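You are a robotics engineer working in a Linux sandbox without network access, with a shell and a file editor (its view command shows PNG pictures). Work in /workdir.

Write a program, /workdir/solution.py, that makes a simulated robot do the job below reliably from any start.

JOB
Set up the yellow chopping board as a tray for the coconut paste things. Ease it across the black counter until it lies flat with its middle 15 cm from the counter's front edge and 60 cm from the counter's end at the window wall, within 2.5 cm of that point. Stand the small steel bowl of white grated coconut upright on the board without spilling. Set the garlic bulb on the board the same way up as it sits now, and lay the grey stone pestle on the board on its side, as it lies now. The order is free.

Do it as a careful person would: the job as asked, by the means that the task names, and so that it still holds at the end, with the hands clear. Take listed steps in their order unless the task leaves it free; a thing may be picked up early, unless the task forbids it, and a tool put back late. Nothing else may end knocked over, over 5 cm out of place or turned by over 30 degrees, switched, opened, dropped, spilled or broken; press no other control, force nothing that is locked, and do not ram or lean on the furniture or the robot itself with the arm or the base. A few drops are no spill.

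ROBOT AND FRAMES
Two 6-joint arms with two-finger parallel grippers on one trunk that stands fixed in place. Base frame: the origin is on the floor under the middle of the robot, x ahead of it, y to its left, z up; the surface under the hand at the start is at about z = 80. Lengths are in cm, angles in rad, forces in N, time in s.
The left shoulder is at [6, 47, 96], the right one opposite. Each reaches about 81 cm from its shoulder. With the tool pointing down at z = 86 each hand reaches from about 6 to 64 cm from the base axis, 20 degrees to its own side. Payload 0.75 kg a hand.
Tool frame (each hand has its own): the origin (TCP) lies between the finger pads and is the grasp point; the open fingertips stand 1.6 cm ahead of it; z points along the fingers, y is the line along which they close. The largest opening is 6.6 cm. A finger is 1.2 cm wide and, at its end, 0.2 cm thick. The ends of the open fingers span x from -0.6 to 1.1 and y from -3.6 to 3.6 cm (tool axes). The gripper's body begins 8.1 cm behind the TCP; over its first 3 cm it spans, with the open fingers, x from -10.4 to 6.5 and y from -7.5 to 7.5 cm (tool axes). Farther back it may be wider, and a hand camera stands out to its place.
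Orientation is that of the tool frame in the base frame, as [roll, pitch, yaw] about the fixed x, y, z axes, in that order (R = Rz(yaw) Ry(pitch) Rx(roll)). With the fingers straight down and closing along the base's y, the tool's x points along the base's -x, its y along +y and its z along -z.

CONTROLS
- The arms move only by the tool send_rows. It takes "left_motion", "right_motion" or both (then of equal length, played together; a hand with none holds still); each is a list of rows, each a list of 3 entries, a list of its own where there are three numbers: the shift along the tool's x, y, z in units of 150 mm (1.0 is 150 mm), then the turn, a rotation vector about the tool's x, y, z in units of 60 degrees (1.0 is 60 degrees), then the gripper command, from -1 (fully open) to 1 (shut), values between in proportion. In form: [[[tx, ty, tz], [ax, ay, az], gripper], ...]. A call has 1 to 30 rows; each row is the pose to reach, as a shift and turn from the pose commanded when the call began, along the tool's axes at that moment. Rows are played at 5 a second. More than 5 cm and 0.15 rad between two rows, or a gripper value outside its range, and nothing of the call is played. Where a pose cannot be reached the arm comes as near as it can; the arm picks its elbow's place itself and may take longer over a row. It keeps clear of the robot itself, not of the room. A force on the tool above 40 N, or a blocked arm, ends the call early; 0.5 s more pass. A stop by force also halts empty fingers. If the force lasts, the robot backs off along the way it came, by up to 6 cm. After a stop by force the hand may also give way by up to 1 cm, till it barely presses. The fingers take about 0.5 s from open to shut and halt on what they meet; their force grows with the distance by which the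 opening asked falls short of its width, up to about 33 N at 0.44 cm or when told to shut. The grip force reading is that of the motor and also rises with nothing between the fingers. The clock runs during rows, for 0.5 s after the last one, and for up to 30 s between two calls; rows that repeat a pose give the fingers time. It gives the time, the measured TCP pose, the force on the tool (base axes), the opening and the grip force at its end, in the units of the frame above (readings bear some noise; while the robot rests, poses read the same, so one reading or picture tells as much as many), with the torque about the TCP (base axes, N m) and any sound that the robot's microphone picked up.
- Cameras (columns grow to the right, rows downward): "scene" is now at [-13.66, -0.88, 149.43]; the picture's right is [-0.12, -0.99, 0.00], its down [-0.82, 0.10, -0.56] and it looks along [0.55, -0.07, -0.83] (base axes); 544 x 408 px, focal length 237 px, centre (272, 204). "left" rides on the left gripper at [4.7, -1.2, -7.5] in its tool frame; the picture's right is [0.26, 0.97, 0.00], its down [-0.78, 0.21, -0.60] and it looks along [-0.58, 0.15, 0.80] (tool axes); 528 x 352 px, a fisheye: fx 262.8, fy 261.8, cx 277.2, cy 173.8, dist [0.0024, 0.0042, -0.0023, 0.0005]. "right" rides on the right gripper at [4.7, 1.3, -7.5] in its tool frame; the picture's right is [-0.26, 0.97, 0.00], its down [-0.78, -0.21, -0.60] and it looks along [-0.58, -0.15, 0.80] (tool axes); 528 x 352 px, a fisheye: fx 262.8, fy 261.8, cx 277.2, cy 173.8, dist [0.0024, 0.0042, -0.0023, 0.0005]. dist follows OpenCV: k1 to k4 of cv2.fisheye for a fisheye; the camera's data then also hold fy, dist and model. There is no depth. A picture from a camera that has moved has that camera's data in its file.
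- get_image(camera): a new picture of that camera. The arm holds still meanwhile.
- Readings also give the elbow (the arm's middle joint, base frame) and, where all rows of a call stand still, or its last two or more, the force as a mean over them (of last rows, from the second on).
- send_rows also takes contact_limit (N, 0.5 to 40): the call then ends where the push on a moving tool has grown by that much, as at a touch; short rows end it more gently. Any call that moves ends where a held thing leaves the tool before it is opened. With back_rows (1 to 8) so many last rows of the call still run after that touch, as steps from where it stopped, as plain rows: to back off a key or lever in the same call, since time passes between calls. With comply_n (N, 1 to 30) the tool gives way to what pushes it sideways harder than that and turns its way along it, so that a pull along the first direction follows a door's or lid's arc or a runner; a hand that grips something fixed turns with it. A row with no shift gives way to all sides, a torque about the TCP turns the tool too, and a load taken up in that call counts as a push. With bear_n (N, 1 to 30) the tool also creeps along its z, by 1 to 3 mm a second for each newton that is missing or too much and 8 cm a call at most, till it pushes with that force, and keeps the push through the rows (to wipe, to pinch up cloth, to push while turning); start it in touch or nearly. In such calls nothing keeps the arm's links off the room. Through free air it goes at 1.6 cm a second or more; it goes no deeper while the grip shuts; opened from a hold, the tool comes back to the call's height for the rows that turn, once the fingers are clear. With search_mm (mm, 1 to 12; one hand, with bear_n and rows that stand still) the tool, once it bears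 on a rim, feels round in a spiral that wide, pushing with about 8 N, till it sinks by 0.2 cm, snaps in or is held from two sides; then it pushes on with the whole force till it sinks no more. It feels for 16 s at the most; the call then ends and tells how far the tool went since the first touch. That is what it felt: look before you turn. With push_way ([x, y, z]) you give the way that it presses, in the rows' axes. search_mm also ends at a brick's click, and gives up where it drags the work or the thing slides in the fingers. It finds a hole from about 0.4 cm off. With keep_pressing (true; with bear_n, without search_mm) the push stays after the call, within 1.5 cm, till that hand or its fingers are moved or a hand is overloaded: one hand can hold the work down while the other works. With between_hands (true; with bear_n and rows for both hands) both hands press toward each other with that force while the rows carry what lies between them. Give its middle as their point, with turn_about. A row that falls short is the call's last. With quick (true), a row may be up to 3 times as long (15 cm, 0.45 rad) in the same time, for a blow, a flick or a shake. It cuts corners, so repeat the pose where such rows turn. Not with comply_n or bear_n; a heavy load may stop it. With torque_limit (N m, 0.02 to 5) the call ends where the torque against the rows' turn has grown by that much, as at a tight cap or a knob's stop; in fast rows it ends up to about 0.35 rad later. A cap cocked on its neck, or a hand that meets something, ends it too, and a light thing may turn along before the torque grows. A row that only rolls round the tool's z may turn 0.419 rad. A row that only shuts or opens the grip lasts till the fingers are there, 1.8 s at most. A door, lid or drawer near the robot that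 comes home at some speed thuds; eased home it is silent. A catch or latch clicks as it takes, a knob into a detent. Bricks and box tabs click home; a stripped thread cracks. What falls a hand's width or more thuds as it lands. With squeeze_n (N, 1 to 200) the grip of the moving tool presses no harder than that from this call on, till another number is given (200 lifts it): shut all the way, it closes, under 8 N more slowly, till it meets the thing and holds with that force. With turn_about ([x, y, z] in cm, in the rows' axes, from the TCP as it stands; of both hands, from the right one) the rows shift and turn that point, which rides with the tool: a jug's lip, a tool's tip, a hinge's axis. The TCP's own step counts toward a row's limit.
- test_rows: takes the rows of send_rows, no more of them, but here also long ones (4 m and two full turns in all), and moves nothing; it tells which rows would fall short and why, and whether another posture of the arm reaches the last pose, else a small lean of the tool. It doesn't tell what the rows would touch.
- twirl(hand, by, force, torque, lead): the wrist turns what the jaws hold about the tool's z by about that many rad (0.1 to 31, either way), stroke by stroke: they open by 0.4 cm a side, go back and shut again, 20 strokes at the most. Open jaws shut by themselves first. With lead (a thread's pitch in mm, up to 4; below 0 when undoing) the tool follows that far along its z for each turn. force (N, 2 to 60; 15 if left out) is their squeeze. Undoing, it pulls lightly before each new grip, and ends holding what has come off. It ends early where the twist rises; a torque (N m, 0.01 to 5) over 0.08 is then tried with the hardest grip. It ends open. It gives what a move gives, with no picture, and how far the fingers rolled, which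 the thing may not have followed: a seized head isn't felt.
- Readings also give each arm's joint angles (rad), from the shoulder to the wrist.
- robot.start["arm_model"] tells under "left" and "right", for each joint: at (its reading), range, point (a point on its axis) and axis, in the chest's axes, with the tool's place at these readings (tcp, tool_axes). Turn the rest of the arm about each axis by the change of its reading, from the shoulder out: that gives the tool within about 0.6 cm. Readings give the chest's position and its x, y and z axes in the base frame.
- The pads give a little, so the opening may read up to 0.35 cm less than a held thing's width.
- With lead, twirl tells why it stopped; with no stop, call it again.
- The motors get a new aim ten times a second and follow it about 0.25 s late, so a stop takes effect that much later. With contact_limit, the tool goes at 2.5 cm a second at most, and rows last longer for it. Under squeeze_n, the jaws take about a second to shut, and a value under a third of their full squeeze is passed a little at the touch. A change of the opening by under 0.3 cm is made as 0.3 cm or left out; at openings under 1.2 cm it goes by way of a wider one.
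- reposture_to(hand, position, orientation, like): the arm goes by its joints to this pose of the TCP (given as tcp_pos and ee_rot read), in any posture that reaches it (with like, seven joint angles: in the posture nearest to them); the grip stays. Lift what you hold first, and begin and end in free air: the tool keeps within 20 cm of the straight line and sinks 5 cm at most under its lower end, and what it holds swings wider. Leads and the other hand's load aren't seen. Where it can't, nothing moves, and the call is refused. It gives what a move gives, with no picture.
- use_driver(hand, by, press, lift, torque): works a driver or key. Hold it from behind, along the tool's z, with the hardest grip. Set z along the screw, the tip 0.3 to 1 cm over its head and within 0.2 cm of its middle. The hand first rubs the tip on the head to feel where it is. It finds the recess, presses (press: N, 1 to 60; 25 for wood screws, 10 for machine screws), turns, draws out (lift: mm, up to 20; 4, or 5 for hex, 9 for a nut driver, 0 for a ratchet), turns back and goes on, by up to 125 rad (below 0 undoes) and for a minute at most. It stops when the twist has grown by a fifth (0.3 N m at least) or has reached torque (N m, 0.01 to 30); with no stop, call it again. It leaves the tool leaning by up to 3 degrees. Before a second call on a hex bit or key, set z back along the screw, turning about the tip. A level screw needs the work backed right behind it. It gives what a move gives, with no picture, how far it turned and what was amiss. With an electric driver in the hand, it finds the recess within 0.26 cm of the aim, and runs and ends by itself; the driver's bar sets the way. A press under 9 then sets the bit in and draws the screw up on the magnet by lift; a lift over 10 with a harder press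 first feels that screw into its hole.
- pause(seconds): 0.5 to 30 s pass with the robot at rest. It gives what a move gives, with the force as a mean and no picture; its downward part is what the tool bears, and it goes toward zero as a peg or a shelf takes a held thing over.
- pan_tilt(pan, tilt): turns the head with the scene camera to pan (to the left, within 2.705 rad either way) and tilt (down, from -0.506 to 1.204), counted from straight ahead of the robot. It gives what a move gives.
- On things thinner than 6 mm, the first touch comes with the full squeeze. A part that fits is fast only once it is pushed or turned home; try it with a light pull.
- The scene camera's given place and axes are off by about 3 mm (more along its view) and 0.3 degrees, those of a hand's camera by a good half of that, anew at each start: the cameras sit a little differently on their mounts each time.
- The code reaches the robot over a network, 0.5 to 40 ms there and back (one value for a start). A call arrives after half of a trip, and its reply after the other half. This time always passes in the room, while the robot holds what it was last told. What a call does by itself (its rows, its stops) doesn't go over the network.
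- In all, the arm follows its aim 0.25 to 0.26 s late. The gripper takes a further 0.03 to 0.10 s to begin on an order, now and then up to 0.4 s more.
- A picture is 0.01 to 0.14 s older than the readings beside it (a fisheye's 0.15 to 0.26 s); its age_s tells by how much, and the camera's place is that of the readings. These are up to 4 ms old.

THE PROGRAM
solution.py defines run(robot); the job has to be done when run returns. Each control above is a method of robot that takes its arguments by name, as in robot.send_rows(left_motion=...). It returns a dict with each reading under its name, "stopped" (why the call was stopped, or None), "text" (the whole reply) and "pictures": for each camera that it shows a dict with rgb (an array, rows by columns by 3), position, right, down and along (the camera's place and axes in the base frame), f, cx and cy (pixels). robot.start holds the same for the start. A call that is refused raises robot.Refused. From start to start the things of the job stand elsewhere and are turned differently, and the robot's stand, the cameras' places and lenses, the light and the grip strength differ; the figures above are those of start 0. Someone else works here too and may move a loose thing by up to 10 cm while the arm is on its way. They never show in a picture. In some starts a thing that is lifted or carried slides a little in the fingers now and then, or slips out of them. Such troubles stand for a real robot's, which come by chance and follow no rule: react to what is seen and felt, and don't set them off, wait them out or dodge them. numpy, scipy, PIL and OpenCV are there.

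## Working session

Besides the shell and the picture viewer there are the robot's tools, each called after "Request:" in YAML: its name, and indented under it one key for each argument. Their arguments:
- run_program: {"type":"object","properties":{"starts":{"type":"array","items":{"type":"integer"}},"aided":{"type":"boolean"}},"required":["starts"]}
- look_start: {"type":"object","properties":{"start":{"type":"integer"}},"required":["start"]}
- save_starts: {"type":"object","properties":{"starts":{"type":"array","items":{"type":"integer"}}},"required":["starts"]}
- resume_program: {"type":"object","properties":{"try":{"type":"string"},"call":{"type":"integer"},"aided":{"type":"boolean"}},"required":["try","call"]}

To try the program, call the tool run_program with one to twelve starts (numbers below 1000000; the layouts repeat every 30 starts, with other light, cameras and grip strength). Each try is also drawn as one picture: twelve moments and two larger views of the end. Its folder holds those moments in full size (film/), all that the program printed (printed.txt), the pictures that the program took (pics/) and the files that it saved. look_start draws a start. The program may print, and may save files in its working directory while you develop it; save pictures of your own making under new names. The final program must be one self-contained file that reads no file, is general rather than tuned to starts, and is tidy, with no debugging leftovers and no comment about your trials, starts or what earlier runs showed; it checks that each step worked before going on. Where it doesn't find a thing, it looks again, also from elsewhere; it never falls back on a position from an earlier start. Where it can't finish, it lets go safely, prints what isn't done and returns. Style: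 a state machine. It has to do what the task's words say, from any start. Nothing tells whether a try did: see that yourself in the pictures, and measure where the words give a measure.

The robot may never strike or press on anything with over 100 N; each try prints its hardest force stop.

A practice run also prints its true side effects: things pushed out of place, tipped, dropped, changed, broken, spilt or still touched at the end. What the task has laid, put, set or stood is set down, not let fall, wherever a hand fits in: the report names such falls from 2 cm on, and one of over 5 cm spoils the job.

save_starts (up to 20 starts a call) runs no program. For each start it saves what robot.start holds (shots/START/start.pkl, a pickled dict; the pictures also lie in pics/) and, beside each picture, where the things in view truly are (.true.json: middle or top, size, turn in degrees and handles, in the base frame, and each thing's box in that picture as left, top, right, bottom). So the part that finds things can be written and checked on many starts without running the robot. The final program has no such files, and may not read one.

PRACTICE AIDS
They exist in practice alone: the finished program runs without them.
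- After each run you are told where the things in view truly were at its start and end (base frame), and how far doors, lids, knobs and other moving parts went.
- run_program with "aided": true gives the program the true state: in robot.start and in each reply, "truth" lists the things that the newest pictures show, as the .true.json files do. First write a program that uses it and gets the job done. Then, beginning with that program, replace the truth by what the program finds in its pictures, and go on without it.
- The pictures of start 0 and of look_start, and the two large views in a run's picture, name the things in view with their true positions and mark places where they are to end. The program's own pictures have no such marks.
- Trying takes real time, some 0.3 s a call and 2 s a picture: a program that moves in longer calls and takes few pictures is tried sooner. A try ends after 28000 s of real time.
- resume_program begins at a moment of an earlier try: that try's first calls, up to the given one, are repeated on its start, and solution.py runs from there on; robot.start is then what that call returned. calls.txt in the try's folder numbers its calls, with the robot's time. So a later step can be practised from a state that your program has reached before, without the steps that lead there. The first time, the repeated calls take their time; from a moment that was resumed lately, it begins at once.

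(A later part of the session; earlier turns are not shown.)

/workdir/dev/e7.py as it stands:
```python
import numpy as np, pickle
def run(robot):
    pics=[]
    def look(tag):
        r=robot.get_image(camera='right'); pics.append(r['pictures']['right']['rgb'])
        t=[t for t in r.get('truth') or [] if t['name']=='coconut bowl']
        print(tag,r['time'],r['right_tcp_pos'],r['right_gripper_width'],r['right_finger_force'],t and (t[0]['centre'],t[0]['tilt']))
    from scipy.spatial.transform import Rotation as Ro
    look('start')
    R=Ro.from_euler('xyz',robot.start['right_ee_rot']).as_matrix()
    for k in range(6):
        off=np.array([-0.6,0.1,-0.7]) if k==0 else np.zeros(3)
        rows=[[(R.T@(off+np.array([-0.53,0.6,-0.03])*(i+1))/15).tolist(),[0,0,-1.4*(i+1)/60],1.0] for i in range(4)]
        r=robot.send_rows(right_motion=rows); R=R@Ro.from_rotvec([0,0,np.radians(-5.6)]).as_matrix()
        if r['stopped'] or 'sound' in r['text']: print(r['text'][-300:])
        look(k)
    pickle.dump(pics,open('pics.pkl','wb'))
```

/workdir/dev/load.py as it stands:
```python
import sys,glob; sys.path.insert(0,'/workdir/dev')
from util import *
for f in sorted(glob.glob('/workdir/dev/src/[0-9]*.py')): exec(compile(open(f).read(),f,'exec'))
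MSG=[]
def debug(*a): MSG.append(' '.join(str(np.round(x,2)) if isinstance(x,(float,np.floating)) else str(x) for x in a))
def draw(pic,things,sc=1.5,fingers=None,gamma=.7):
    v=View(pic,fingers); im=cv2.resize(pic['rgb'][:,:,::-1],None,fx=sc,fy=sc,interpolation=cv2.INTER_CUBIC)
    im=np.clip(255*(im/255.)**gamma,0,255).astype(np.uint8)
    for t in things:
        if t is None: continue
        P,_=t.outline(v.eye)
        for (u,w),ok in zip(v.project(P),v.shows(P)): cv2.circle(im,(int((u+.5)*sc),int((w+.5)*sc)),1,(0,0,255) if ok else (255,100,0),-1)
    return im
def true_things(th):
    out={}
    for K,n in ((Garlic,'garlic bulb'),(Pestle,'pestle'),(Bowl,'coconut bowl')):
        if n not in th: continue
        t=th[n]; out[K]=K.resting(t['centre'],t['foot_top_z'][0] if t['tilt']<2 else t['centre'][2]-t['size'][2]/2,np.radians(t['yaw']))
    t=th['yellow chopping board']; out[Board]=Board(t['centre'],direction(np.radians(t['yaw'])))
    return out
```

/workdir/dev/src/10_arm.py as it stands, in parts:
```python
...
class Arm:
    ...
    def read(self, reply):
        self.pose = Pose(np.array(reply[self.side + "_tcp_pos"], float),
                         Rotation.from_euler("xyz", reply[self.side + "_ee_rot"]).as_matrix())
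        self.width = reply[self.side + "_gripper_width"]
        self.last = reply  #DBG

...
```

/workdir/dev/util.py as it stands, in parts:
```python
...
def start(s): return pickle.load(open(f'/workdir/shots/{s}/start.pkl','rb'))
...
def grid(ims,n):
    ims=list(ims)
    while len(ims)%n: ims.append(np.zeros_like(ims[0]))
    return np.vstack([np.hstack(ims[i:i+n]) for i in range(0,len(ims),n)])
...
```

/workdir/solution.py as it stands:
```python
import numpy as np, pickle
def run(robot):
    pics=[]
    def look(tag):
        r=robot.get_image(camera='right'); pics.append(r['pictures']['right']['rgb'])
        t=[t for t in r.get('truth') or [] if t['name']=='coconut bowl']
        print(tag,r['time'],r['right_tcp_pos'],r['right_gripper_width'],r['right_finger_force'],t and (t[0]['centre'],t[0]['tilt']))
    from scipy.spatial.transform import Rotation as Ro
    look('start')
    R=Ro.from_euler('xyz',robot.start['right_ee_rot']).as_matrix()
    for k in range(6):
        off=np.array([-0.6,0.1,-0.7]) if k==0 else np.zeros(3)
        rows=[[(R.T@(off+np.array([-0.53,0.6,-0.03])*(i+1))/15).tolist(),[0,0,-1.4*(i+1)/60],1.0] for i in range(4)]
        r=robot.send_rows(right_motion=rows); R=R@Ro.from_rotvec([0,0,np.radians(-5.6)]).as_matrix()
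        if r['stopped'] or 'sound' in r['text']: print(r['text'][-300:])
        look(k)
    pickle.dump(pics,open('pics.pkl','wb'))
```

Request:
resume_program:
  try: "018_start103"
  call: 57
  aided: true

```text
start 103: the program crashed; ended at 90 s after 1 calls; force stops 0; side effects: coconut bowl is still touched; picture: runs/019_start103/film.png
truly, at the start (base frame, cm): yellow chopping board middle [39.3, 1.4, 80.4], turned 0.0 degrees; counter front strip top [38.0, 35.0, 80.0], turned -90.0 degrees; coconut bowl middle [55.9, -39.4, 82.1], turned 53.0 degrees; garlic bulb middle [58.9, 4.8, 82.1], turned -140.0 degrees; pestle middle [32.1, 27.4, 81.9], turned 118.0 degrees; right burner knob middle [65.7, 15.6, 86.8], turned to 0.0 degrees (shut 0.0, open 180.0); serving spoon middle [57.0, 25.0, 81.1], turned 86.0 degrees; green plastic basin middle [73.5, -12.5, 85.6], turned -90.0 degrees; trivet middle [38.0, -54.0, 80.9], turned -90.0 degrees
truly, at the end (base frame, cm): yellow chopping board middle [39.5, -10.2, 80.4], turned 0.0 degrees; counter front strip top [38.0, 35.0, 80.0], turned -90.0 degrees; coconut bowl middle [56.2, -39.4, 85.4], turned 55.0 degrees; garlic bulb middle [44.6, -6.8, 83.0], turned -155.0 degrees; pestle middle [32.1, 27.4, 81.9], turned 118.0 degrees; blender speed dial middle [65.7, -51.0, 88.5], turned to 0.0 degrees (shut 0.0, open 120.0); trivet middle [38.0, -54.0, 80.9], turned -90.0 degrees; grocery cupboard drawer middle [54.3, -45.0, 67.8], slid to 0.0 (shut 0.0, open 59.5); blender middle [75.0, -51.0, 87.5], turned -90.0 degrees; blender cord middle [64.6, -63.7, 82.4]; blender jug middle [75.0, -53.5, 105.3], turned -90.0 degrees; green plastic basin middle [73.5, -12.5, 85.6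], turned -90.0 degrees; serving spoon middle [57.0, 25.0, 81.1], turned 86.0 degrees; left burner knob middle [65.7, 50.0, 86.8], turned to 0.0 degrees (shut 0.0, open 180.0); blender lid middle [75.0, -51.0, 116.2], turned -90.0 degrees; potato middle [75.7, -9.5, 82.5], turned -70.0 degrees
truly, parts that move: right burner knob turns from 0 (shut) to 180 (open) degrees: 0 at the start, 0 to 0 on the way, 0 at the end; grocery cupboard drawer slides from 0 (shut) to 595 (open) mm: 0 at the start, 0 to 0 on the way, 0 at the end; left burner knob turns from 0 (shut) to 180 (open) degrees: 0 at the start, 0 to 0 on the way, 0 at the end; blender speed dial turns from 0 (shut) to 120 (open) degrees: 0 at the start, 0 to 0 on the way, 0 at the end
Traceback (most recent call last):
  File "solution.py", line 9, in run
    look('start')
    ~~~~^^^^^^^^^
  File "solution.py", line 7, in look
    print(tag,r['time'],r['right_tcp_pos'],r['right_gripper_width'],r['right_finger_force'],t and (t[0]['centre'],t[0]['tilt']))
              ~^^^^^^^^
KeyError: 'time'
```

```bash
cd /workdir/dev; python - <<'E'
s=open('e7.py').read()
s=s.replace("def look(tag):","def look(tag,q):").replace("print(tag,r['time'],r['right_tcp_pos'],r['right_gripper_width'],r['right_finger_force'],","print(tag,q['time'],q['right_tcp_pos'],q['right_gripper_width'],q['right_finger_force'],").replace("look('start')","look('start',robot.start)").replace("look(k)","look(k,r)")
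open('e7.py','w').write(s)
E
cp e7.py ../solution.py
```

```text
(no output)
```

Request:
resume_program:
  try: "018_start103"
  call: 55
  aided: true

```text
start 103: the program ran to its end; ended at 98 s after 13 calls; force stops 0; side effects: spilled 4 ml or g; coconut bowl is still touched; something was spilt; picture: runs/020_start103/film.png
truly, at the start (base frame, cm): yellow chopping board middle [39.3, 1.4, 80.4], turned 0.0 degrees; counter front strip top [38.0, 35.0, 80.0], turned -90.0 degrees; coconut bowl middle [55.9, -39.4, 82.1], turned 53.0 degrees; garlic bulb middle [58.9, 4.8, 82.1], turned -140.0 degrees; pestle middle [32.1, 27.4, 81.9], turned 118.0 degrees; right burner knob middle [65.7, 15.6, 86.8], turned to 0.0 degrees (shut 0.0, open 180.0); serving spoon middle [57.0, 25.0, 81.1], turned 86.0 degrees; green plastic basin middle [73.5, -12.5, 85.6], turned -90.0 degrees; trivet middle [38.0, -54.0, 80.9], turned -90.0 degrees
truly, at the end (base frame, cm): yellow chopping board middle [39.5, -10.2, 80.4], turned 0.0 degrees; counter front strip top [38.0, 35.0, 80.0], turned -90.0 degrees; coconut bowl middle [42.3, -22.3, 83.8], turned 88.0 degrees; garlic bulb middle [44.6, -6.8, 83.0], turned -155.0 degrees; pestle middle [32.1, 27.4, 81.9], turned 118.0 degrees; trivet middle [38.0, -54.0, 80.9], turned -90.0 degrees; grocery cupboard drawer middle [54.3, -45.0, 67.8], slid to 0.0 (shut 0.0, open 59.5); serving spoon middle [57.0, 25.0, 81.1], turned 86.0 degrees; left burner knob middle [65.7, 50.0, 86.8], turned to 0.0 degrees (shut 0.0, open 180.0); blender speed dial middle [65.7, -51.0, 88.5], turned to 0.0 degrees (shut 0.0, open 120.0); green plastic basin middle [73.5, -12.5, 85.6], turned -90.0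 degrees; potato middle [75.7, -9.5, 82.5], turned -70.0 degrees; wooden spatula middle [72.4, 48.9, 99.5], turned 39.0 degrees; small steel bowl middle [72.1, 38.4, 93.3], turned -90.0 degrees; blender middle [75.0, -51.0, 87.5], turned -90.0 degrees
truly, parts that move: right burner knob turns from 0 (shut) to 180 (open) degrees: 0 at the start, 0 to 0 on the way, 0 at the end; grocery cupboard drawer slides from 0 (shut) to 595 (open) mm: 0 at the start, 0 to 0 on the way, 0 at the end; blender speed dial turns from 0 (shut) to 120 (open) degrees: 0 at the start, 0 to 0 on the way, 0 at the end; left burner knob turns from 0 (shut) to 180 (open) degrees: 0 at the start, 0 to 0 on the way, 0 at the end
start 89.9 [50.96, -40.66, 86.99] 0.3 33.2 ([56.2, -39.4, 85.4], 1)
0 91.4 [48.53, -38.27, 86.59] 0.3 33.2 ([53.7, -36.5, 85.0], 2)
1 92.7 [46.48, -35.87, 86.49] 0.27 32.4 ([51.6, -33.7, 84.5], 3)
2 94.0 [44.3, -33.47, 86.39] 0.27 32.7 ([49.3, -30.8, 84.3], 4)
3 95.3 [42.3, -31.15, 86.3] 0.27 32.9 ([47.0, -28.1, 84.2], 5)
4 96.6 [40.32, -28.64, 86.17] 0.27 32.8 ([44.8, -25.1, 84.1], 6)
5 98.0 [38.14, -26.29, 85.91] 0.27 33.4 ([42.3, -22.3, 83.8], 7)
```

```bash
cd /workdir/dev; python - <<'E'
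exec(open('/workdir/dev/load.py').read())
import pickle
P=pickle.load(open('/workdir/runs/020_start103/pics.pkl','rb'))
ims=[np.ascontiguousarray(np.asarray(p)[:260,200:,::-1]) for p in P[:4]]
cv2.imwrite('a.png',cv2.resize(grid(ims,4),None,fx=1.2,fy=1.2))
E
```

```text
(no output)
```

View /workdir/dev/a.png

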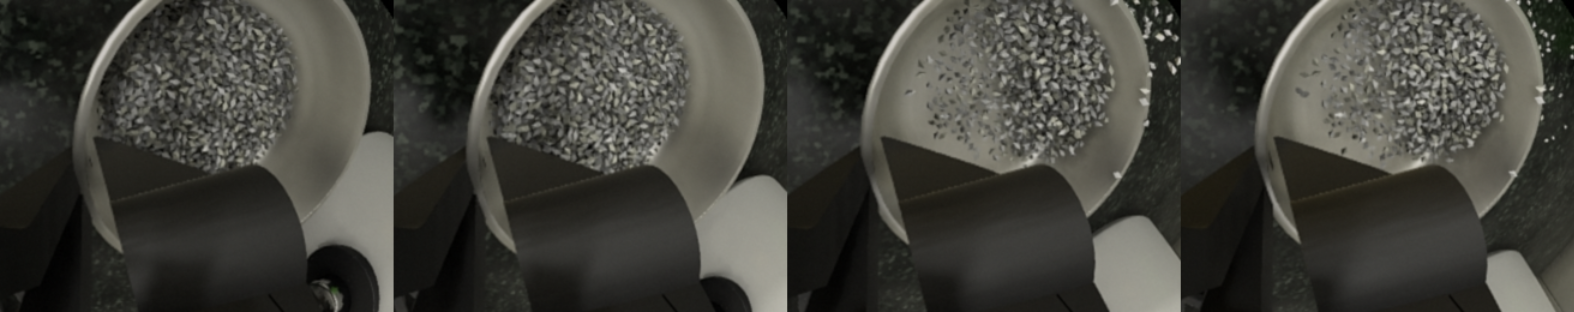

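```bash
cd /workdir/dev; cat > e8.py <<'E'
import numpy as np, pickle
from scipy.spatial.transform import Rotation as Ro
SQ=20.0
def run(robot):
    pics=[]
    def look(tag,q):
        r=robot.get_image(camera='right'); pics.append(r['pictures']['right']['rgb'])
        t=[t for t in r.get('truth') or [] if t['name']=='coconut bowl']
        print(tag,q['time'],q['right_gripper_width'],q['right_finger_force'],t and (round(q['right_tcp_pos'][2]-t[0]['centre'][2],1),t[0]['tilt']), q['stopped'] or '')
    R=Ro.from_euler('xyz',robot.start['right_ee_rot']).as_matrix()
    r=robot.send_rows(right_motion=[[[0,0,0],[0,0,0],1.0]]*3,squeeze_n=SQ)
    r=robot.send_rows(right_motion=[[(R.T@np.array([0,0,0.5*(i+1)])/15).tolist(),[0,0,0],1.0] for i in range(9)])
    look('start',r)
    for k in range(8):
        sg=1 if k%4<2 else -1
        rows=[[(R.T@(sg*np.array([-0.53,0.6,0.0])*(i+1))/15).tolist(),[0,0,0],1.0] for i in range(10)]
        r=robot.send_rows(right_motion=rows)
        look(k,r)
    pickle.dump(pics,open('pics.pkl','wb'))
E
cp e8.py ../solution.py
```

```text
(no output)
```

Request:
resume_program:
  try: "018_start103"
  call: 52
  aided: true

```text
start 103: the program ran to its end; ended at 112 s after 19 calls; force stops 0; side effects: coconut bowl is still touched; picture: runs/021_start103/film.png
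truly, at the start (base frame, cm): yellow chopping board middle [39.3, 1.4, 80.4], turned 0.0 degrees; counter front strip top [38.0, 35.0, 80.0], turned -90.0 degrees; coconut bowl middle [55.9, -39.4, 82.1], turned 53.0 degrees; garlic bulb middle [58.9, 4.8, 82.1], turned -140.0 degrees; pestle middle [32.1, 27.4, 81.9], turned 118.0 degrees; right burner knob middle [65.7, 15.6, 86.8], turned to 0.0 degrees (shut 0.0, open 180.0); serving spoon middle [57.0, 25.0, 81.1], turned 86.0 degrees; green plastic basin middle [73.5, -12.5, 85.6], turned -90.0 degrees; trivet middle [38.0, -54.0, 80.9], turned -90.0 degrees
truly, at the end (base frame, cm): yellow chopping board middle [39.5, -10.2, 80.4], turned 0.0 degrees; counter front strip top [38.0, 35.0, 80.0], turned -90.0 degrees; coconut bowl middle [55.9, -39.6, 85.7], turned 50.0 degrees; garlic bulb middle [44.6, -6.8, 83.0], turned -155.0 degrees; pestle middle [32.1, 27.4, 81.9], turned 118.0 degrees; blender speed dial middle [65.7, -51.0, 88.5], turned to 0.0 degrees (shut 0.0, open 120.0); trivet middle [38.0, -54.0, 80.9], turned -90.0 degrees; grocery cupboard drawer middle [54.3, -45.0, 67.8], slid to 0.0 (shut 0.0, open 59.5); blender middle [75.0, -51.0, 87.5], turned -90.0 degrees; blender cord middle [64.6, -63.7, 82.4]; blender plug middle [55.0, -68.8, 96.0], turned 180.0 degrees; blender jug middle [75.0, -53.5, 105.3], turned -90.0 degrees; green plastic basin middle [73.5, -12.5, 85.6], turned -90.0 degrees; serving spoon middle [57.0, 25.0, 81.1], turned 86.0 degrees; left burner knob middle [65.7, 50.0, 86.8], turned to 0.0 degrees (shut 0.0, open 180.0); blender lid middle [75.0, -51.0, 116.2], turned -90.0 degrees
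truly, parts that move: right burner knob turns from 0 (shut) to 180 (open) degrees: 0 at the start, 0 to 0 on the way, 0 at the end; grocery cupboard drawer slides from 0 (shut) to 595 (open) mm: 0 at the start, 0 to 0 on the way, 0 at the end; blender speed dial turns from 0 (shut) to 120 (open) degrees: 0 at the start, 0 to 0 on the way, 0 at the end; left burner knob turns from 0 (shut) to 180 (open) degrees: 0 at the start, 0 to 0 on the way, 0 at the end
start 90.8 0.27 20.3 (1.9, 2) 
0 93.9 0.21 20.6 (2.4, 3) 
1 96.4 0.21 20.9 (2.3, 2) 
2 98.9 0.21 20.7 (2.3, 3) 
3 101.4 0.21 20.7 (2.4, 3) 
4 103.9 0.21 20.5 (2.5, 3) 
5 106.5 0.21 20.3 (2.3, 2) 
6 109.0 0.21 20.1 (2.3, 2) 
7 111.5 0.21 20.4 (2.4, 3)
```

```bash
cd /workdir/dev; ls; ls src; wc -l src/*; cat e8.py; ls ../runs | tail -30
```

```text
a.png
an3.py
an4.py
build.py
e1.py
e2.py
e3.py
e4.py
e5.py
e6.py
e7.py
e8.py
kin0.py
lib0.py
load.py
m0.png
m12.png
m16.png
m4.png
m8.png
ov.py
show.py
src
summ.py
t_cand.py
t_goal.py
t_hand.py
t_hand2.py
t_hand3.py
t_inhand.py
t_moved.py
t_plan.py
t_prof.py
t_rows.py
t_scene.py
t_sink.py
t_slide.py
util.py
vlog.py
00_head.py
10_arm.py
20_see.py
30_plan.py
40_job.py
90_debug.py
   89 src/00_head.py
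  162 src/10_arm.py
  399 src/20_see.py
  170 src/30_plan.py
  318 src/40_job.py
   58 src/90_debug.py
 1196 total
import numpy as np, pickle
from scipy.spatial.transform import Rotation as Ro
SQ=20.0
def run(robot):
    pics=[]
    def look(tag,q):
        r=robot.get_image(camera='right'); pics.append(r['pictures']['right']['rgb'])
        t=[t for t in r.get('truth') or [] if t['name']=='coconut bowl']
        print(tag,q['time'],q['right_gripper_width'],q['right_finger_force'],t and (round(q['right_tcp_pos'][2]-t[0]['centre'][2],1),t[0]['tilt']), q['stopped'] or '')
    R=Ro.from_euler('xyz',robot.start['right_ee_rot']).as_matrix()
    r=robot.send_rows(right_motion=[[[0,0,0],[0,0,0],1.0]]*3,squeeze_n=SQ)
    r=robot.send_rows(right_motion=[[(R.T@np.array([0,0,0.5*(i+1)])/15).tolist(),[0,0,0],1.0] for i in range(9)])
    look('start',r)
    for k in range(8):
        sg=1 if k%4<2 else -1
        rows=[[(R.T@(sg*np.array([-0.53,0.6,0.0])*(i+1))/15).tolist(),[0,0,0],1.0] for i in range(10)]
        r=robot.send_rows(right_motion=rows)
        look(k,r)
    pickle.dump(pics,open('pics.pkl','wb'))
014_start72
014_start74
014_start75
015_start67
015_start68
015_start78
016_start68
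016_start69
016_start70
016_start73
017_start44
017_start5
017_start67
017_start71
017_start75
018_start100
018_start101
018_start103
018_start105
018_start107
018_start109
018_start90
018_start91
018_start92
018_start94
018_start96
018_start97
019_start103
020_start103
021_start103
```

```bash
cd /workdir/dev; cat build.py; cat src/0*.py src/1*.py
```

```text
"""build.py [final] files...: concatenates dev/src into solution.py"""
import sys,glob,re
final='final' in sys.argv
files=[a for a in sys.argv[1:] if a.endswith('.py')] or sorted(glob.glob('/workdir/dev/src/[0-9]*.py'))
text=''.join(open(f).read() for f in files)
if final:
    text=''.join(l for l in text.splitlines(True) if '#DBG' not in l).rstrip()+'\n'
    text=re.sub(r'\n{4,}','\n\n\n',text)
open('/workdir/solution.py','w').write(text); compile(text,'solution.py','exec'); print(len(text.splitlines()),'lines')
"""Set up the yellow chopping board as a tray: slide it to its place on the counter, then set the
garlic bulb, the pestle and the bowl of coconut on it.

Lengths are in cm and angles in rad, in the robot's base frame, unless a name says otherwise.
"""
import itertools
from collections import Counter, namedtuple
from contextlib import suppress

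import cv2
import numpy as np
from scipy import ndimage
from scipy.spatial.transform import Rotation

COUNTER_Z = 80.0
BOARD_HALF = np.array([10.5, 15.0])
BOARD_THICKNESS = 0.9
BOARD_Z = COUNTER_Z + BOARD_THICKNESS
GOAL_FROM_FRONT = 15.0
GOAL_FROM_END = 60.0

UP = np.array([0.0, 0.0, 1.0])
FINGERS_DOWN = np.diag([-1.0, 1.0, -1.0])
FULL_OPENING = 6.6

Pose = namedtuple("Pose", "p R")


# ---------------------------------------------------------------- geometry

def rot_y(angle):
    c, s = np.cos(angle), np.sin(angle)
    return np.array([[c, 0.0, s], [0.0, 1.0, 0.0], [-s, 0.0, c]])


def rot_z(angle):
    c, s = np.cos(angle), np.sin(angle)
    return np.array([[c, -s, 0.0], [s, c, 0.0], [0.0, 0.0, 1.0]])


def rotation(vector):
    return Rotation.from_rotvec(vector).as_matrix()


def turn_between(a, b):
    """The rotation vector, in the axes of orientation a, that leads to orientation b."""
    return Rotation.from_matrix(a.T @ b).as_rotvec()


def norm(v):
    return np.linalg.norm(v, axis=-1)


def unit(v):
    return v / np.maximum(norm(v), 1e-9)[..., None]


def heading(v):
    return np.arctan2(v[1], v[0])


def direction(angle):
    return np.array([np.cos(angle), np.sin(angle), 0.0])


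def wrap(angle, period=2 * np.pi):
    return (angle + period / 2) % period - period / 2


def at_height(p, z):
    return np.array([p[0], p[1], z])


def shifted(pose, shift):
    return Pose(pose.p + shift, pose.R)


def backed_off(pose, distance):
    return shifted(pose, -distance * pose.R[:, 2])


def between(a, b, share):
    return Pose(a.p + share * (b.p - a.p), a.R @ rotation(share * turn_between(a.R, b.R)))


def leaning(towards, lean, spin=0.0):
    """A tool orientation with the fingers leaning from straight down towards a heading."""
    return rot_z(towards) @ rot_y(-lean) @ rot_z(spin) @ FINGERS_DOWN


# ---------------------------------------------------------------- arms

class Interrupted(Exception):
    """A move was stopped, or a step's check failed."""


class Arm:
    """One arm. Its moves allow for the dead band that friction gives the soft joints.

    Joint vectors hold: heading, upper arm from the vertical, elbow bend, roll, pitch, spin.
    """

    STIFFNESS = np.array([100.0, 160.0, 160.0, np.inf, np.inf, np.inf])     # N m / rad
    MAX_ROWS = 30

    def __init__(self, robot, side):
        self.robot, self.side = robot, side
        model = robot.start["arm_model"][side]
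        points = np.array(model["point"], float)
        self.shoulder = points[1] + robot.start["chest position"]
        self.upper = norm(points[3] - points[1])
        self.fore = norm(points[5] - points[3])
        self.hand = norm(model["tcp"] - points[5])
        self.rest = Pose(self.shoulder + [26.0, 0.0, 6.0], FINGERS_DOWN)
        self.read(robot.start)
        self.commanded = self.pose
        self.bias = np.zeros(6)
        self.opening = FULL_OPENING
        self.load = 0.0
        self.resting = False

    def read(self, reply):
        self.pose = Pose(np.array(reply[self.side + "_tcp_pos"], float),
                         Rotation.from_euler("xyz", reply[self.side + "_ee_rot"]).as_matrix())
        self.width = reply[self.side + "_gripper_width"]
        self.last = reply  #DBG

    def bearing(self, p):
        return heading(p - self.shoulder)

    def stretch(self, pose):
        return norm(pose.p - self.hand * pose.R[:, 2] - self.shoulder)

    def joints(self, pose):
        wrist = pose.p - self.hand * pose.R[:, 2] - self.shoulder
        d, a, b = norm(wrist), self.upper, self.fore
        line = np.arctan2(norm(wrist[:2]), wrist[2])
        upper = line - np.arccos(np.clip((a * a + d * d - b * b) / (2 * a * d), -1, 1))
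        fore = line + np.arccos(np.clip((b * b + d * d - a * a) / (2 * b * d), -1, 1))
        m = (rot_z(heading(wrist)) @ rot_y(fore)).T @ pose.R
        roll = wrap(np.arctan2(m[1, 2], m[0, 2]), np.pi)
        m = rot_z(-roll) @ m
        pitch, spin = np.arctan2(m[0, 2], m[2, 2]), np.arctan2(m[1, 0], m[1, 1])
        return np.array([heading(wrist), upper, fore - upper, roll, pitch, spin])

    def links(self, q):
        """The elbow's and the wrist's place and the tool's pose."""
        plane = rot_z(q[0])
        forearm = plane @ rot_y(q[1] + q[2])
        tool = forearm @ rot_z(q[3]) @ rot_y(q[4]) @ rot_z(q[5])
        elbow = self.shoulder + self.upper * (plane @ rot_y(q[1]))[:, 2]
        wrist = elbow + self.fore * forearm[:, 2]
        return elbow, wrist, Pose(wrist + self.hand * tool[:, 2], tool)

    def dead_band(self, q, press=0.0):
        """Each joint's offset from its command while it moves forward, and while it moves back."""
        elbow, wrist, tool = self.links(q)
        out = norm((wrist - self.shoulder)[:2])
        forward = np.array([-2.5, 0.29 * out - 8.0, -6.0, 0.0, -2.5, 0.0]) / 1000
        back = np.array([2.5, out + 0.5, 13.0, 0.0, 8.0, 0.0]) / 1000
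        levers = np.zeros(6)
        levers[1:3] = np.array([tool.p - self.shoulder, tool.p - elbow]) @ direction(q[0]) / 100
        sag = self.bias + (self.load - press) * levers / self.STIFFNESS
        return forward + sag, back + sag

    def move(self, *waypoints, speed=10.0, press=0.0, free=True):
        """Go through the waypoints at about that speed (cm/s), pressing down with that force (N).

        After a move in free air, what is left of the joints' error is taken into the next one.
        """
        path = self._sample([self.pose, *waypoints], speed)
        q = held = self.joints(self.pose)
        forward, back = self.dead_band(q, press)
        share = np.clip((q - self.joints(self.commanded) - forward) / (back - forward + 1e-9), 0, 1)
        moved, commands = np.zeros(6, bool), []
        for pose in path:
            previous, q = q, self.joints(pose)
            moving = np.abs(q - held) > 0.0015
            new_share = np.where(moving, q < held, share)
            if abs(new_share[1] - share[1]) > 0.5:
                commands.append(self._command(previous, new_share, press))
            share, held, moved = new_share, np.where(moving, q, held), moved | moving
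            commands.append(self._command(q, share, press))
        self._play(commands)
        if free:
            error = self.joints(self.pose) - q
            self.bias[:3] += 0.7 * np.where(moved, error, 0.0)[:3]
        debug('move', self.side, path[-1].p, 'err', self.pose.p - path[-1].p, 'bias', 1000 * self.bias[:3], 'w', self.width, 'F', self.last[self.side + '_ft_force'], self.last['time'])  #DBG

    def settle(self, pose, tolerance=0.35, speed=3.0):
        for _ in range(2):
            if norm(pose.p - self.pose.p) < tolerance:
                break
            self.move(pose, speed=speed)

    def relax(self):
        """Stop pushing: command the middle of each joint's dead band, where the arm stands."""
        self._play([self._command(self.joints(self.pose), 0.5, 0.0)] * 2)

    def set_opening(self, opening, squeeze=None, rows=1):
        self.opening = opening
        options = {} if squeeze is None else {"squeeze_n": squeeze}
        self._play([self.commanded] * rows, **options)

    def go_to_rest(self):
        """Clear the head's view. The last step is absolute, so the command is known anew."""
        if self.resting:
            return
        self.move(self.rest, speed=16.0)
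        self.read(self.robot.reposture_to(
            hand=self.side, position=self.rest.p.tolist(),
            orientation=Rotation.from_matrix(self.rest.R).as_euler("xyz").tolist()))
        self.commanded, self.bias, self.resting = self.rest, np.zeros(6), True

    @staticmethod
    def _sample(poses, speed):
        """One pose a row along the polyline, easing in and out."""
        rows = [max(norm(b.p - a.p) / (speed / 5), norm(turn_between(a.R, b.R)) / 0.09, 0.01)
                for a, b in zip(poses, poses[1:])]
        ends = np.cumsum([0.0] + rows)
        steps = np.r_[0.4, 0.75, np.ones(max(int(np.ceil(ends[-1] - 2.0)), 0)), 0.6, 0.25]
        path = []
        for s in np.cumsum(steps) / steps.sum() * ends[-1]:
            i = min(np.searchsorted(ends, s) - 1, len(rows) - 1)
            path.append(between(poses[i], poses[i + 1], (s - ends[i]) / rows[i]))
        return path

    def _command(self, q, share, press):
        forward, back = self.dead_band(q, press)
        return self.links(q - forward - share * (back - forward))[2]

    def _play(self, commands, **options):
        self.resting = False
        rows = []
        for a, b in zip([self.commanded, *commands], commands):
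            parts = int(max(norm(b.p - a.p) / 4.8, norm(turn_between(a.R, b.R)) / 0.14)) + 1
            rows += [between(a, b, (i + 1) / parts) for i in range(parts)]
        grip = 1.0 - 2.0 * self.opening / FULL_OPENING
        for first in range(0, len(rows), self.MAX_ROWS):
            origin, batch = self.commanded, rows[first:first + self.MAX_ROWS]
            motion = [[(origin.R.T @ (row.p - origin.p) / 15.0).tolist(),
                       (turn_between(origin.R, row.R) / np.radians(60)).tolist(), grip]
                      for row in batch]
            reply = self.robot.send_rows(**{self.side + "_motion": motion}, **options)
            self.read(reply)
            self.commanded = batch[-1]
            debug_reply(reply, self.side, self)  #DBG
            if reply["stopped"]:
                self.commanded = self.pose
                raise Interrupted(reply["stopped"])
```

```bash
cd /workdir/dev; cat src/20_see.py
```

```text
# ---------------------------------------------------------------- shapes

class Thing:
    """A body of revolution, made of spheres, whose middle is at `centre`."""

    name = ""
    spheres = ()         # rings of spheres: (place along the axis, ring radius, sphere radius)
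    height = 0.0         # of its middle over what it rests on
    foot = girth = 0.0   # the radii of its base and of its body
    half_length = 0.0    # for a long thing that lies on its side
    weight = 0.0         # N
    slot = ()            # its preferred place, in the board's axes
    opening = 0.0        # of the jaws as they come to it
    widths = ()          # the range that the jaws read as they hold it
    squeeze = 0.0        # N
    clearance = 1.2      # over the board as it is carried
    grain = 0.12         # the size of its surface's pattern, which is blurred away
    doubt = 0.7          # a shift in the fingers is believed from this size on
    sure = 1.35          # the score from which a find needs no second look

    def __init__(self, centre, axis=UP):
        self.centre, self.axis = np.array(centre, float), unit(np.array(axis, float))
        self.match = self.score = 0.0

    @classmethod
    def resting(cls, place, support, yaw=0.0):
        return cls(at_height(place, support + cls.height))

    @property
    def support(self):
        return self.centre[2] - self.height

    def spine(self):
        """Points along the thing as seen from above."""
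        steps = np.linspace(-1, 1, 9) if self.half_length else np.zeros(1)
        return self.centre + np.outer(steps * self.half_length, self.axis)

    def _around(self, count):
        first = unit(np.cross(self.axis, np.eye(3)[np.argmin(np.abs(self.axis))]))
        angles = np.arange(count)[:, None] * 2 * np.pi / count
        return np.cos(angles) * first + np.sin(angles) * np.cross(self.axis, first)

    def balls(self):
        centres, radii = [], []
        for along, ring, radius in self.spheres:
            points = self.centre + along * self.axis + ring * self._around(12 if ring else 1)
            centres.append(points)
            radii += [radius] * len(points)
        return np.vstack(centres), np.array(radii)

    def outline(self, eye):
        """Points of the outline as seen from the eye, and their outward normals."""
        centres, radii = self.balls()
        rays = unit(centres - eye)
        side = unit(np.cross(rays, self.axis + 1e-6))
        angles = np.arange(20)[:, None, None] * np.pi / 10
        normals = np.cos(angles) * side + np.sin(angles) * np.cross(side, rays)
        slope = (radii / norm(centres - eye))[:, None]
        normals = normals * np.sqrt(1 - slope ** 2) - rays * slope
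        points = (centres + radii[:, None] * normals).reshape(-1, 3)
        free = ~covered(points, eye, centres, radii - 0.015)
        return points[free], normals.reshape(-1, 3)[free]

    def filling(self):
        """Points well inside the thing."""
        centres, radii = self.balls()
        return centres[radii > 0.8]


class Garlic(Thing):
    name = "garlic bulb"
    spheres = ((-0.15, 0.88, 1.33), (0.25, 0.0, 1.35), (1.45, 0.0, 0.5), (1.9, 0.0, 0.36),
               (2.3, 0.0, 0.32))
    height, foot, girth = 1.5, 2.0, 2.25
    slot, widths = (6.0, 0.5), (3.3, 5.0)
    weight, opening, squeeze = 0.4, FULL_OPENING, 12.0
    sure = 1.6

    def grips(self, arm):
        """Ways to take the thing, as (cost, tool pose): here across the bulb's widest part."""
        for turn, lean in itertools.product((0, -0.3, 0.3, -0.6, 0.6), np.arange(0.4, 0.9, 0.07)):
            tool = leaning(arm.bearing(self.centre) + turn, lean)
            yield abs(turn) + lean, Pose(self.centre + 0.6 * UP, tool)


class Pestle(Thing):
    """Its axis points from the thin end to the thick one."""

    name = "pestle"
    spheres = [(s, 0.0, np.interp(s, [-6.25, -2.0, 0.3, 5.2, 6.15], [1.27, 1.22, 1.26, 1.86, 1.35]))
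               for s in np.r_[np.linspace(-6.25, 5.2, 14), 6.15]]
    height, foot, girth, half_length = 1.65, 1.6, 1.9, 5.9
    slot, widths = (0.0, 9.0), (2.0, 4.2)
    weight, opening, squeeze = 3.0, 6.0, 200.0
    grain, doubt = 0.2, 1.6

    @classmethod
    def resting(cls, place, support, yaw=0.0):
        return cls(at_height(place, support + cls.height), direction(yaw) + 0.05 * UP)

    def grips(self, arm):
        """Across the pestle, where it balances."""
        for flip, lean in itertools.product((0, np.pi), (0.0, 0.15, 0.3, 0.45)):
            tool = leaning(heading(self.axis) + flip, lean)
            yield abs(lean - 0.15), Pose(self.centre + 1.0 * self.axis + 0.45 * UP, tool)


class Bowl(Thing):
    """Its middle is that of its rim, and the rim is its outline."""

    name = "coconut bowl"
    spheres = ((-1.2, 4.0, 1.5), (-2.0, 0.0, 2.1))
    height, foot, girth = 4.2, 4.6, 5.55
    slot, widths = (-2.5, -8.0), (0.08, 1.6)
    weight, opening, squeeze = 1.0, 3.6, 35.0
    clearance = 2.1

    def grips(self, arm):
        """By the wall, with one finger inside the rim."""
        for turn, spin in itertools.product((0, -0.4, 0.4, -0.8, 0.8), (-np.pi / 2, np.pi / 2)):
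            towards = arm.bearing(self.centre) + turn
            tool = leaning(towards, 0.14, spin)
            place = self.centre - 5.3 * direction(towards) + 0.5 * tool[:, 2]
            yield abs(turn) + 0.3 * (spin > 0), Pose(place, tool)

    def outline(self, eye):
        spokes = self._around(60)
        points = self.centre + self.girth * spokes
        normals = unit(np.cross(np.cross(self.axis, spokes), points - eye))
        return points, normals * np.sign(np.sum(normals * spokes, axis=1))[:, None]

    def filling(self):
        return self.centre + np.vstack([radius * self._around(12) for radius in (1.5, 3.0, 4.5)])


class Board:
    name = "chopping board"
    grain = 0.12

    def __init__(self, centre, axis):
        self.centre, self.axis = at_height(centre, BOARD_Z), unit(at_height(axis, 0.0))
        self.match = 0.0

    @property
    def yaw(self):
        return wrap(heading(self.axis), np.pi)

    def place(self, xy):
        return self.centre + rot_z(self.yaw) @ at_height(xy, 0.0)

    def depth(self, points):
        """How far inside the board's edge the points lie, seen from above."""
        beyond = np.abs((points - self.centre) @ rot_z(self.yaw))[..., :2] - BOARD_HALF
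        return -norm(np.maximum(beyond, 0)) - np.minimum(beyond.max(axis=-1), 0)

    def outline(self, eye):
        points, normals = [], []
        for i, sign in itertools.product((0, 1), (-1, 1)):
            out, along = sign * rot_z(self.yaw)[:, i], rot_z(self.yaw)[:, 1 - i]
            steps = np.arange(1.5 - BOARD_HALF[1 - i], BOARD_HALF[1 - i] - 1.4)
            edge = self.centre + BOARD_HALF[i] * out + np.outer(steps, along)
            if (eye - edge[0]) @ out > 0:
                edge[:, 2] = COUNTER_Z
            across = unit(np.cross(along, edge - eye))
            points.append(edge)
            normals.append(across * np.sign(across @ out)[:, None])
        return np.vstack(points), np.vstack(normals)

    def filling(self):
        return np.array([self.place(BOARD_HALF * [i, j])
                         for i, j in itertools.product(np.linspace(-0.85, 0.85, 7), repeat=2)])


def covered(points, eye, centres, radii):
    """Whether each point's line of sight passes through one of the spheres."""
    along = unit(points - eye) @ (centres - eye).T
    return np.any((norm(centres - eye) ** 2 - along ** 2 < radii ** 2) & (along > 0), axis=-1)


def finger_balls(pose, opening):
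    """Spheres that fill the two fingers."""
    along, radii = np.array([[1.25, 0.6, -0.2, -1.2, -2.4, -3.8, -5.4, -7.0],
                             [0.35, 0.5, 0.7, 1.0, 1.4, 1.8, 2.0, 2.0]])
    local = [np.c_[np.full(8, 0.2), sign * (opening / 2 + radii - 0.1), along] for sign in (-1, 1)]
    return pose.p + np.vstack(local) @ pose.R.T, np.tile(radii, 2)


# ---------------------------------------------------------------- pictures

WALL_GLARE = 0.4     # how far the bright wall seems to reach over the dark counter


class View:
    """A picture with its camera. `pale` shows white and grey things, `yellow` the board."""

    def __init__(self, picture, fingers=None):
        self.eye = np.array(picture["position"], float)
        self.axes = np.array([picture["right"], picture["down"], picture["along"]], float)
        self.focal = np.array([picture["f"], picture.get("fy", picture["f"])])
        self.middle = np.array([picture["cx"], picture["cy"]]) - 0.5
        self.distortion = picture["dist"] if picture.get("model") == "fisheye" else None
        self.fingers = fingers
        rgb = np.asarray(picture["rgb"], np.float32)
        red, green, blue = np.moveaxis(rgb, 2, 0)
        high, low = rgb.max(axis=2), rgb.min(axis=2)
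        self.grey = rgb.mean(axis=2)
        self.pale = np.maximum(low - 0.7 * np.maximum(0.72 * high - low, 0), 0)
        self.yellow = np.maximum(np.minimum(red, green) - blue - 2 * np.maximum(
            0.78 * red - green, 0) - 2 * np.maximum(green - red - 10, 0), 0)

    def project(self, points):
        local = (points - self.eye) @ self.axes.T
        if self.distortion is None:
            scale = 1 / np.maximum(local[..., 2], 1e-3)
        else:
            radius = np.maximum(norm(local[..., :2]), 1e-6)
            angle = np.arctan2(radius, local[..., 2])
            scale = angle * np.polyval(np.r_[self.distortion[::-1], 1.0], angle ** 2) / radius
        return self.middle + self.focal * local[..., :2] * scale[..., None]

    def sample(self, image, points):
        uv = self.project(points)
        return ndimage.map_coordinates(image, [uv[..., 1], uv[..., 0]], order=1, mode="nearest")

    def shows(self, points):
        uv = self.project(points)
        inside = np.all((uv > 3) & (uv < np.array(self.grey.shape[::-1]) - 4), axis=-1)
        if self.fingers is not None:
            inside &= ~covered(points, self.eye, *self.fingers) & (norm(uv - self.middle) < 265)
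        return inside

    def smoothed(self, image, size, place):
        """The image blurred over that many cm at the place."""
        pixels = size * self.focal[0] / norm(place - self.eye)
        return cv2.GaussianBlur(image, (0, 0), max(pixels, 0.3))


def plane_grid(xs, ys, z):
    x, y = np.meshgrid(xs, ys, indexing="ij")
    return np.stack([x, y, np.full_like(x, z)], axis=-1)


def find_edges(view, image, points, normals, reach):
    """Along each normal, the distance to the sharpest fall in the image, and its relative size."""
    step, half = 0.06, 4
    count = int(reach / step) + half
    offsets = np.arange(-count, count + 1) * step
    profiles = view.sample(image, points[:, None] + offsets[:, None] * normals[:, None])
    means = ndimage.uniform_filter1d(profiles, 2 * half - 1, axis=1, mode="nearest")
    inner, outer, offsets = means[:, :-2 * half], means[:, 2 * half:], offsets[half:-half]
    fall = (inner - outer) / np.sqrt(inner + outer + 20) * np.exp(-0.3 * (offsets / reach) ** 2)
    best = np.argmax(fall, axis=1)
    rows = np.arange(len(points))
    return offsets[best], ((inner - outer) / (inner + outer + 20))[rows, best]


def visible_outline(view, thing):
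    points, normals = thing.outline(view.eye)
    shown = view.shows(points + 0.2 * normals)
    return points[shown], normals[shown]


def best_shift(view, image, thing, radius):
    """The shift across the line of sight that lays the thing's outline best on the edges."""
    points, normals = thing.outline(view.eye)
    ray = unit(thing.centre - view.eye)
    side = unit(np.cross(ray, UP + 1e-3))
    steps = np.arange(-radius, radius + 0.01, 0.3)
    shifts = np.array([a * side + b * np.cross(ray, side) for a in steps for b in steps])
    moved = points + shifts[:, None]
    inner, outer = (view.sample(image, moved + step * normals) for step in (-0.45, 0.45))
    shown = view.shows(moved)
    contrast = np.clip((inner - outer) / (inner + outer + 20) / 0.3, -1, 1)
    score = np.sum(contrast * shown, axis=1) / (shown.sum(axis=1) + 0.2 * len(points))
    return shifts[np.argmax(score - 0.1 * (norm(shifts) / radius) ** 2)]


def fit_outline(view, image, thing, shift_spread, turn_spread, search=0.0,
                reaches=(1.0, 0.6, 0.4, 0.3, 0.3)):
    """Move the thing onto its outline in the image and rate the match from 0 to 1.

    The spreads tell how far it may be expected to shift along, and turn about, x, y and z.
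    """
    image = view.smoothed(image, thing.grain, thing.centre)
    prior = np.diag(1 / np.r_[shift_spread, turn_spread])
    gone = np.zeros(6)
    if search:
        gone[:3] = best_shift(view, view.smoothed(image, 0.2, thing.centre), thing, search)
        thing.centre = thing.centre + gone[:3]
    thing.match = 0.0
    for reach in reaches:
        points, normals = visible_outline(view, thing)
        if len(points) < 10:
            return thing
        offsets, contrast = find_edges(view, image, points, normals, reach)
        rows = np.c_[normals, np.cross(points - thing.centre, normals)]
        trust = np.clip(contrast / 0.12, 0, 1) * np.sqrt(40 / len(points)) / 0.15
        change = np.zeros(6)
        for scale in (reach, 0.4 * reach, 0.15, 0.12):
            weights = trust / np.sqrt(1 + ((offsets - rows @ change) / scale) ** 2)
            change = np.linalg.lstsq(np.vstack([rows * weights[:, None], prior]),
                                     np.r_[offsets * weights, -prior @ gone], rcond=None)[0]
        gone += change
        thing.centre, thing.axis = thing.centre + change[:3], rotation(change[3:]) @ thing.axis
    points, normals = visible_outline(view, thing)
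    filling = thing.filling()
    filling = filling[view.shows(filling)]
    if len(points) >= 10 and len(filling):
        offsets, contrast = find_edges(view, image, points, normals, 0.7)
        outside = np.median(view.sample(image, points + 0.8 * normals))
        inside = view.sample(image, filling)
        on_edge = np.clip(contrast / 0.12, 0, 1) * np.exp(-(offsets / 0.4) ** 4)
        thing.match = np.mean(on_edge) * np.mean(np.clip((inside / (outside + 5) - 1) / 0.4, 0, 1))
    return thing


def find_goal(view):
    """The place for the board's middle, from the counter's front edge and its end, or None."""
    step = 0.1
    xs, ys = np.arange(10.0, 48.0, step), np.arange(-50.0, 45.0, 1.0)
    image = np.log(view.grey + 10)

    def falls(yaw):
        strip = view.sample(image, plane_grid(xs, ys, COUNTER_Z) @ rot_z(yaw).T)
        return np.median(ndimage.gaussian_filter1d(strip, 3.0, axis=0, order=1), axis=1) / step

    yaw = max(np.radians(np.arange(-8, 8.1, 0.5)), key=lambda a: np.sum(falls(a) ** 2))
    fall = falls(yaw)
    peaks = np.flatnonzero((fall == ndimage.maximum_filter1d(fall, 15)) & (fall > 0.13))
    if not len(peaks):
        return None
    front = xs[peaks[-1]]
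    ys = np.arange(-95.0, -35.0, step)
    strip = view.sample(view.grey, plane_grid(front + np.arange(2.0, 18.0, 0.5), ys, COUNTER_Z)
                        @ rot_z(yaw).T)
    rise = -np.median(ndimage.gaussian_filter1d(strip, 3.0, axis=1, order=1), axis=0) / step
    if rise.max() < 40:
        return None
    debug('edges', front, ys[np.argmax(rise)], np.degrees(yaw), fall[peaks[-1]], fall[peaks[-1] + 12:].max(), rise.max())  #DBG
    end = ys[np.argmax(rise)] - WALL_GLARE
    return rot_z(yaw) @ [front + GOAL_FROM_FRONT, end + GOAL_FROM_END, BOARD_Z]


def find_board(view, area):
    grid = plane_grid(*area, BOARD_Z)
    yellow = view.sample(view.yellow, grid)
    mask = ndimage.binary_opening(yellow > max(0.5 * np.percentile(yellow, 98), 40), iterations=2)
    labels, count = ndimage.label(mask)
    if not count:
        return None
    sizes = np.bincount(labels.ravel())[1:]
    points = grid[np.isin(labels, 1 + np.flatnonzero(sizes > 0.1 * sizes.max()))]
    centre, sides, degrees = cv2.minAreaRect(points[:, :2].astype(np.float32))
    yaw = np.radians(degrees + (90 if sides[0] > sides[1] else 0))
    return refit_board(view, Board(centre, direction(yaw)))


def refit_board(view, board):
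    fit_outline(view, view.yellow, board, [3, 3, 1e-3], [1e-4, 1e-4, 0.2],
                reaches=(2.5, 1.5, 1.0, 0.6, 0.5))
    return board if board.match > 0.4 else None


def find_thing(view, kind, area, board, known):
    """Search the counter for a thing of this kind, apart from those that are known already."""
    grid = plane_grid(*area, COUNTER_Z + kind.height + 0.4)
    cell = area[0][1] - area[0][0]
    pale = view.sample(view.pale, grid)
    dark = np.median(pale)
    image = np.maximum(view.pale, dark)
    lit = np.clip((pale / dark - 1.25) / (2.0 if kind is Garlic else 0.9), 0, 1).astype(np.float32)
    for other in known:
        centres, radii = other.balls()
        lit[covered(grid.reshape(-1, 3), view.eye, centres, radii + 0.5).reshape(lit.shape)] = 0
    span = np.arange(-32, 33) * cell
    yaws = np.radians(np.arange(0, 180, 10)) if kind.half_length else [0.0]
    scores = []
    for yaw in yaws:
        local = np.abs(plane_grid(span, span, 0.0) @ rot_z(yaw))
        away = np.hypot(np.maximum(local[..., 0] - kind.half_length, 0), local[..., 1]) - kind.girth
        inside, around = away < -0.4, (away > 0.5) & (away < 1.7)
        kernel = inside / inside.sum() - around / around.sum()
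        scores.append(cv2.filter2D(lit, -1, kernel.astype(np.float32)))
    score, best_yaw = np.max(scores, axis=0), np.argmax(scores, axis=0)
    peaks = np.argwhere((score == ndimage.maximum_filter(score, 13)) & (score > 0.25))
    found = []
    for i, j in sorted(peaks, key=lambda ij: -score[tuple(ij)])[:4]:
        support = BOARD_Z if board and board.depth(grid[i, j]) > 0 else COUNTER_Z
        ray = grid[i, j] - view.eye
        place = view.eye + ray * (support + kind.height - view.eye[2]) / ray[2]
        for flip in (0.0, np.pi) if kind.half_length else (0.0,):
            thing = kind.resting(place, support, yaws[best_yaw[i, j]] + flip)
            fit_outline(view, image, thing, [2, 2, 1e-3], [1e-4, 1e-4, 0.2])
            thing.score = thing.match + score[i, j]
            found.append(thing)
    debug('cand', kind.name, [(t.centre[:2].round(1).tolist(), round(float(t.match), 2), round(float(t.score - t.match), 2)) for t in found])  #DBG
    return max((thing for thing in found if thing.match > 0.4 and thing.score > kind.sure - 0.35),
               key=lambda thing: thing.score, default=None)
```

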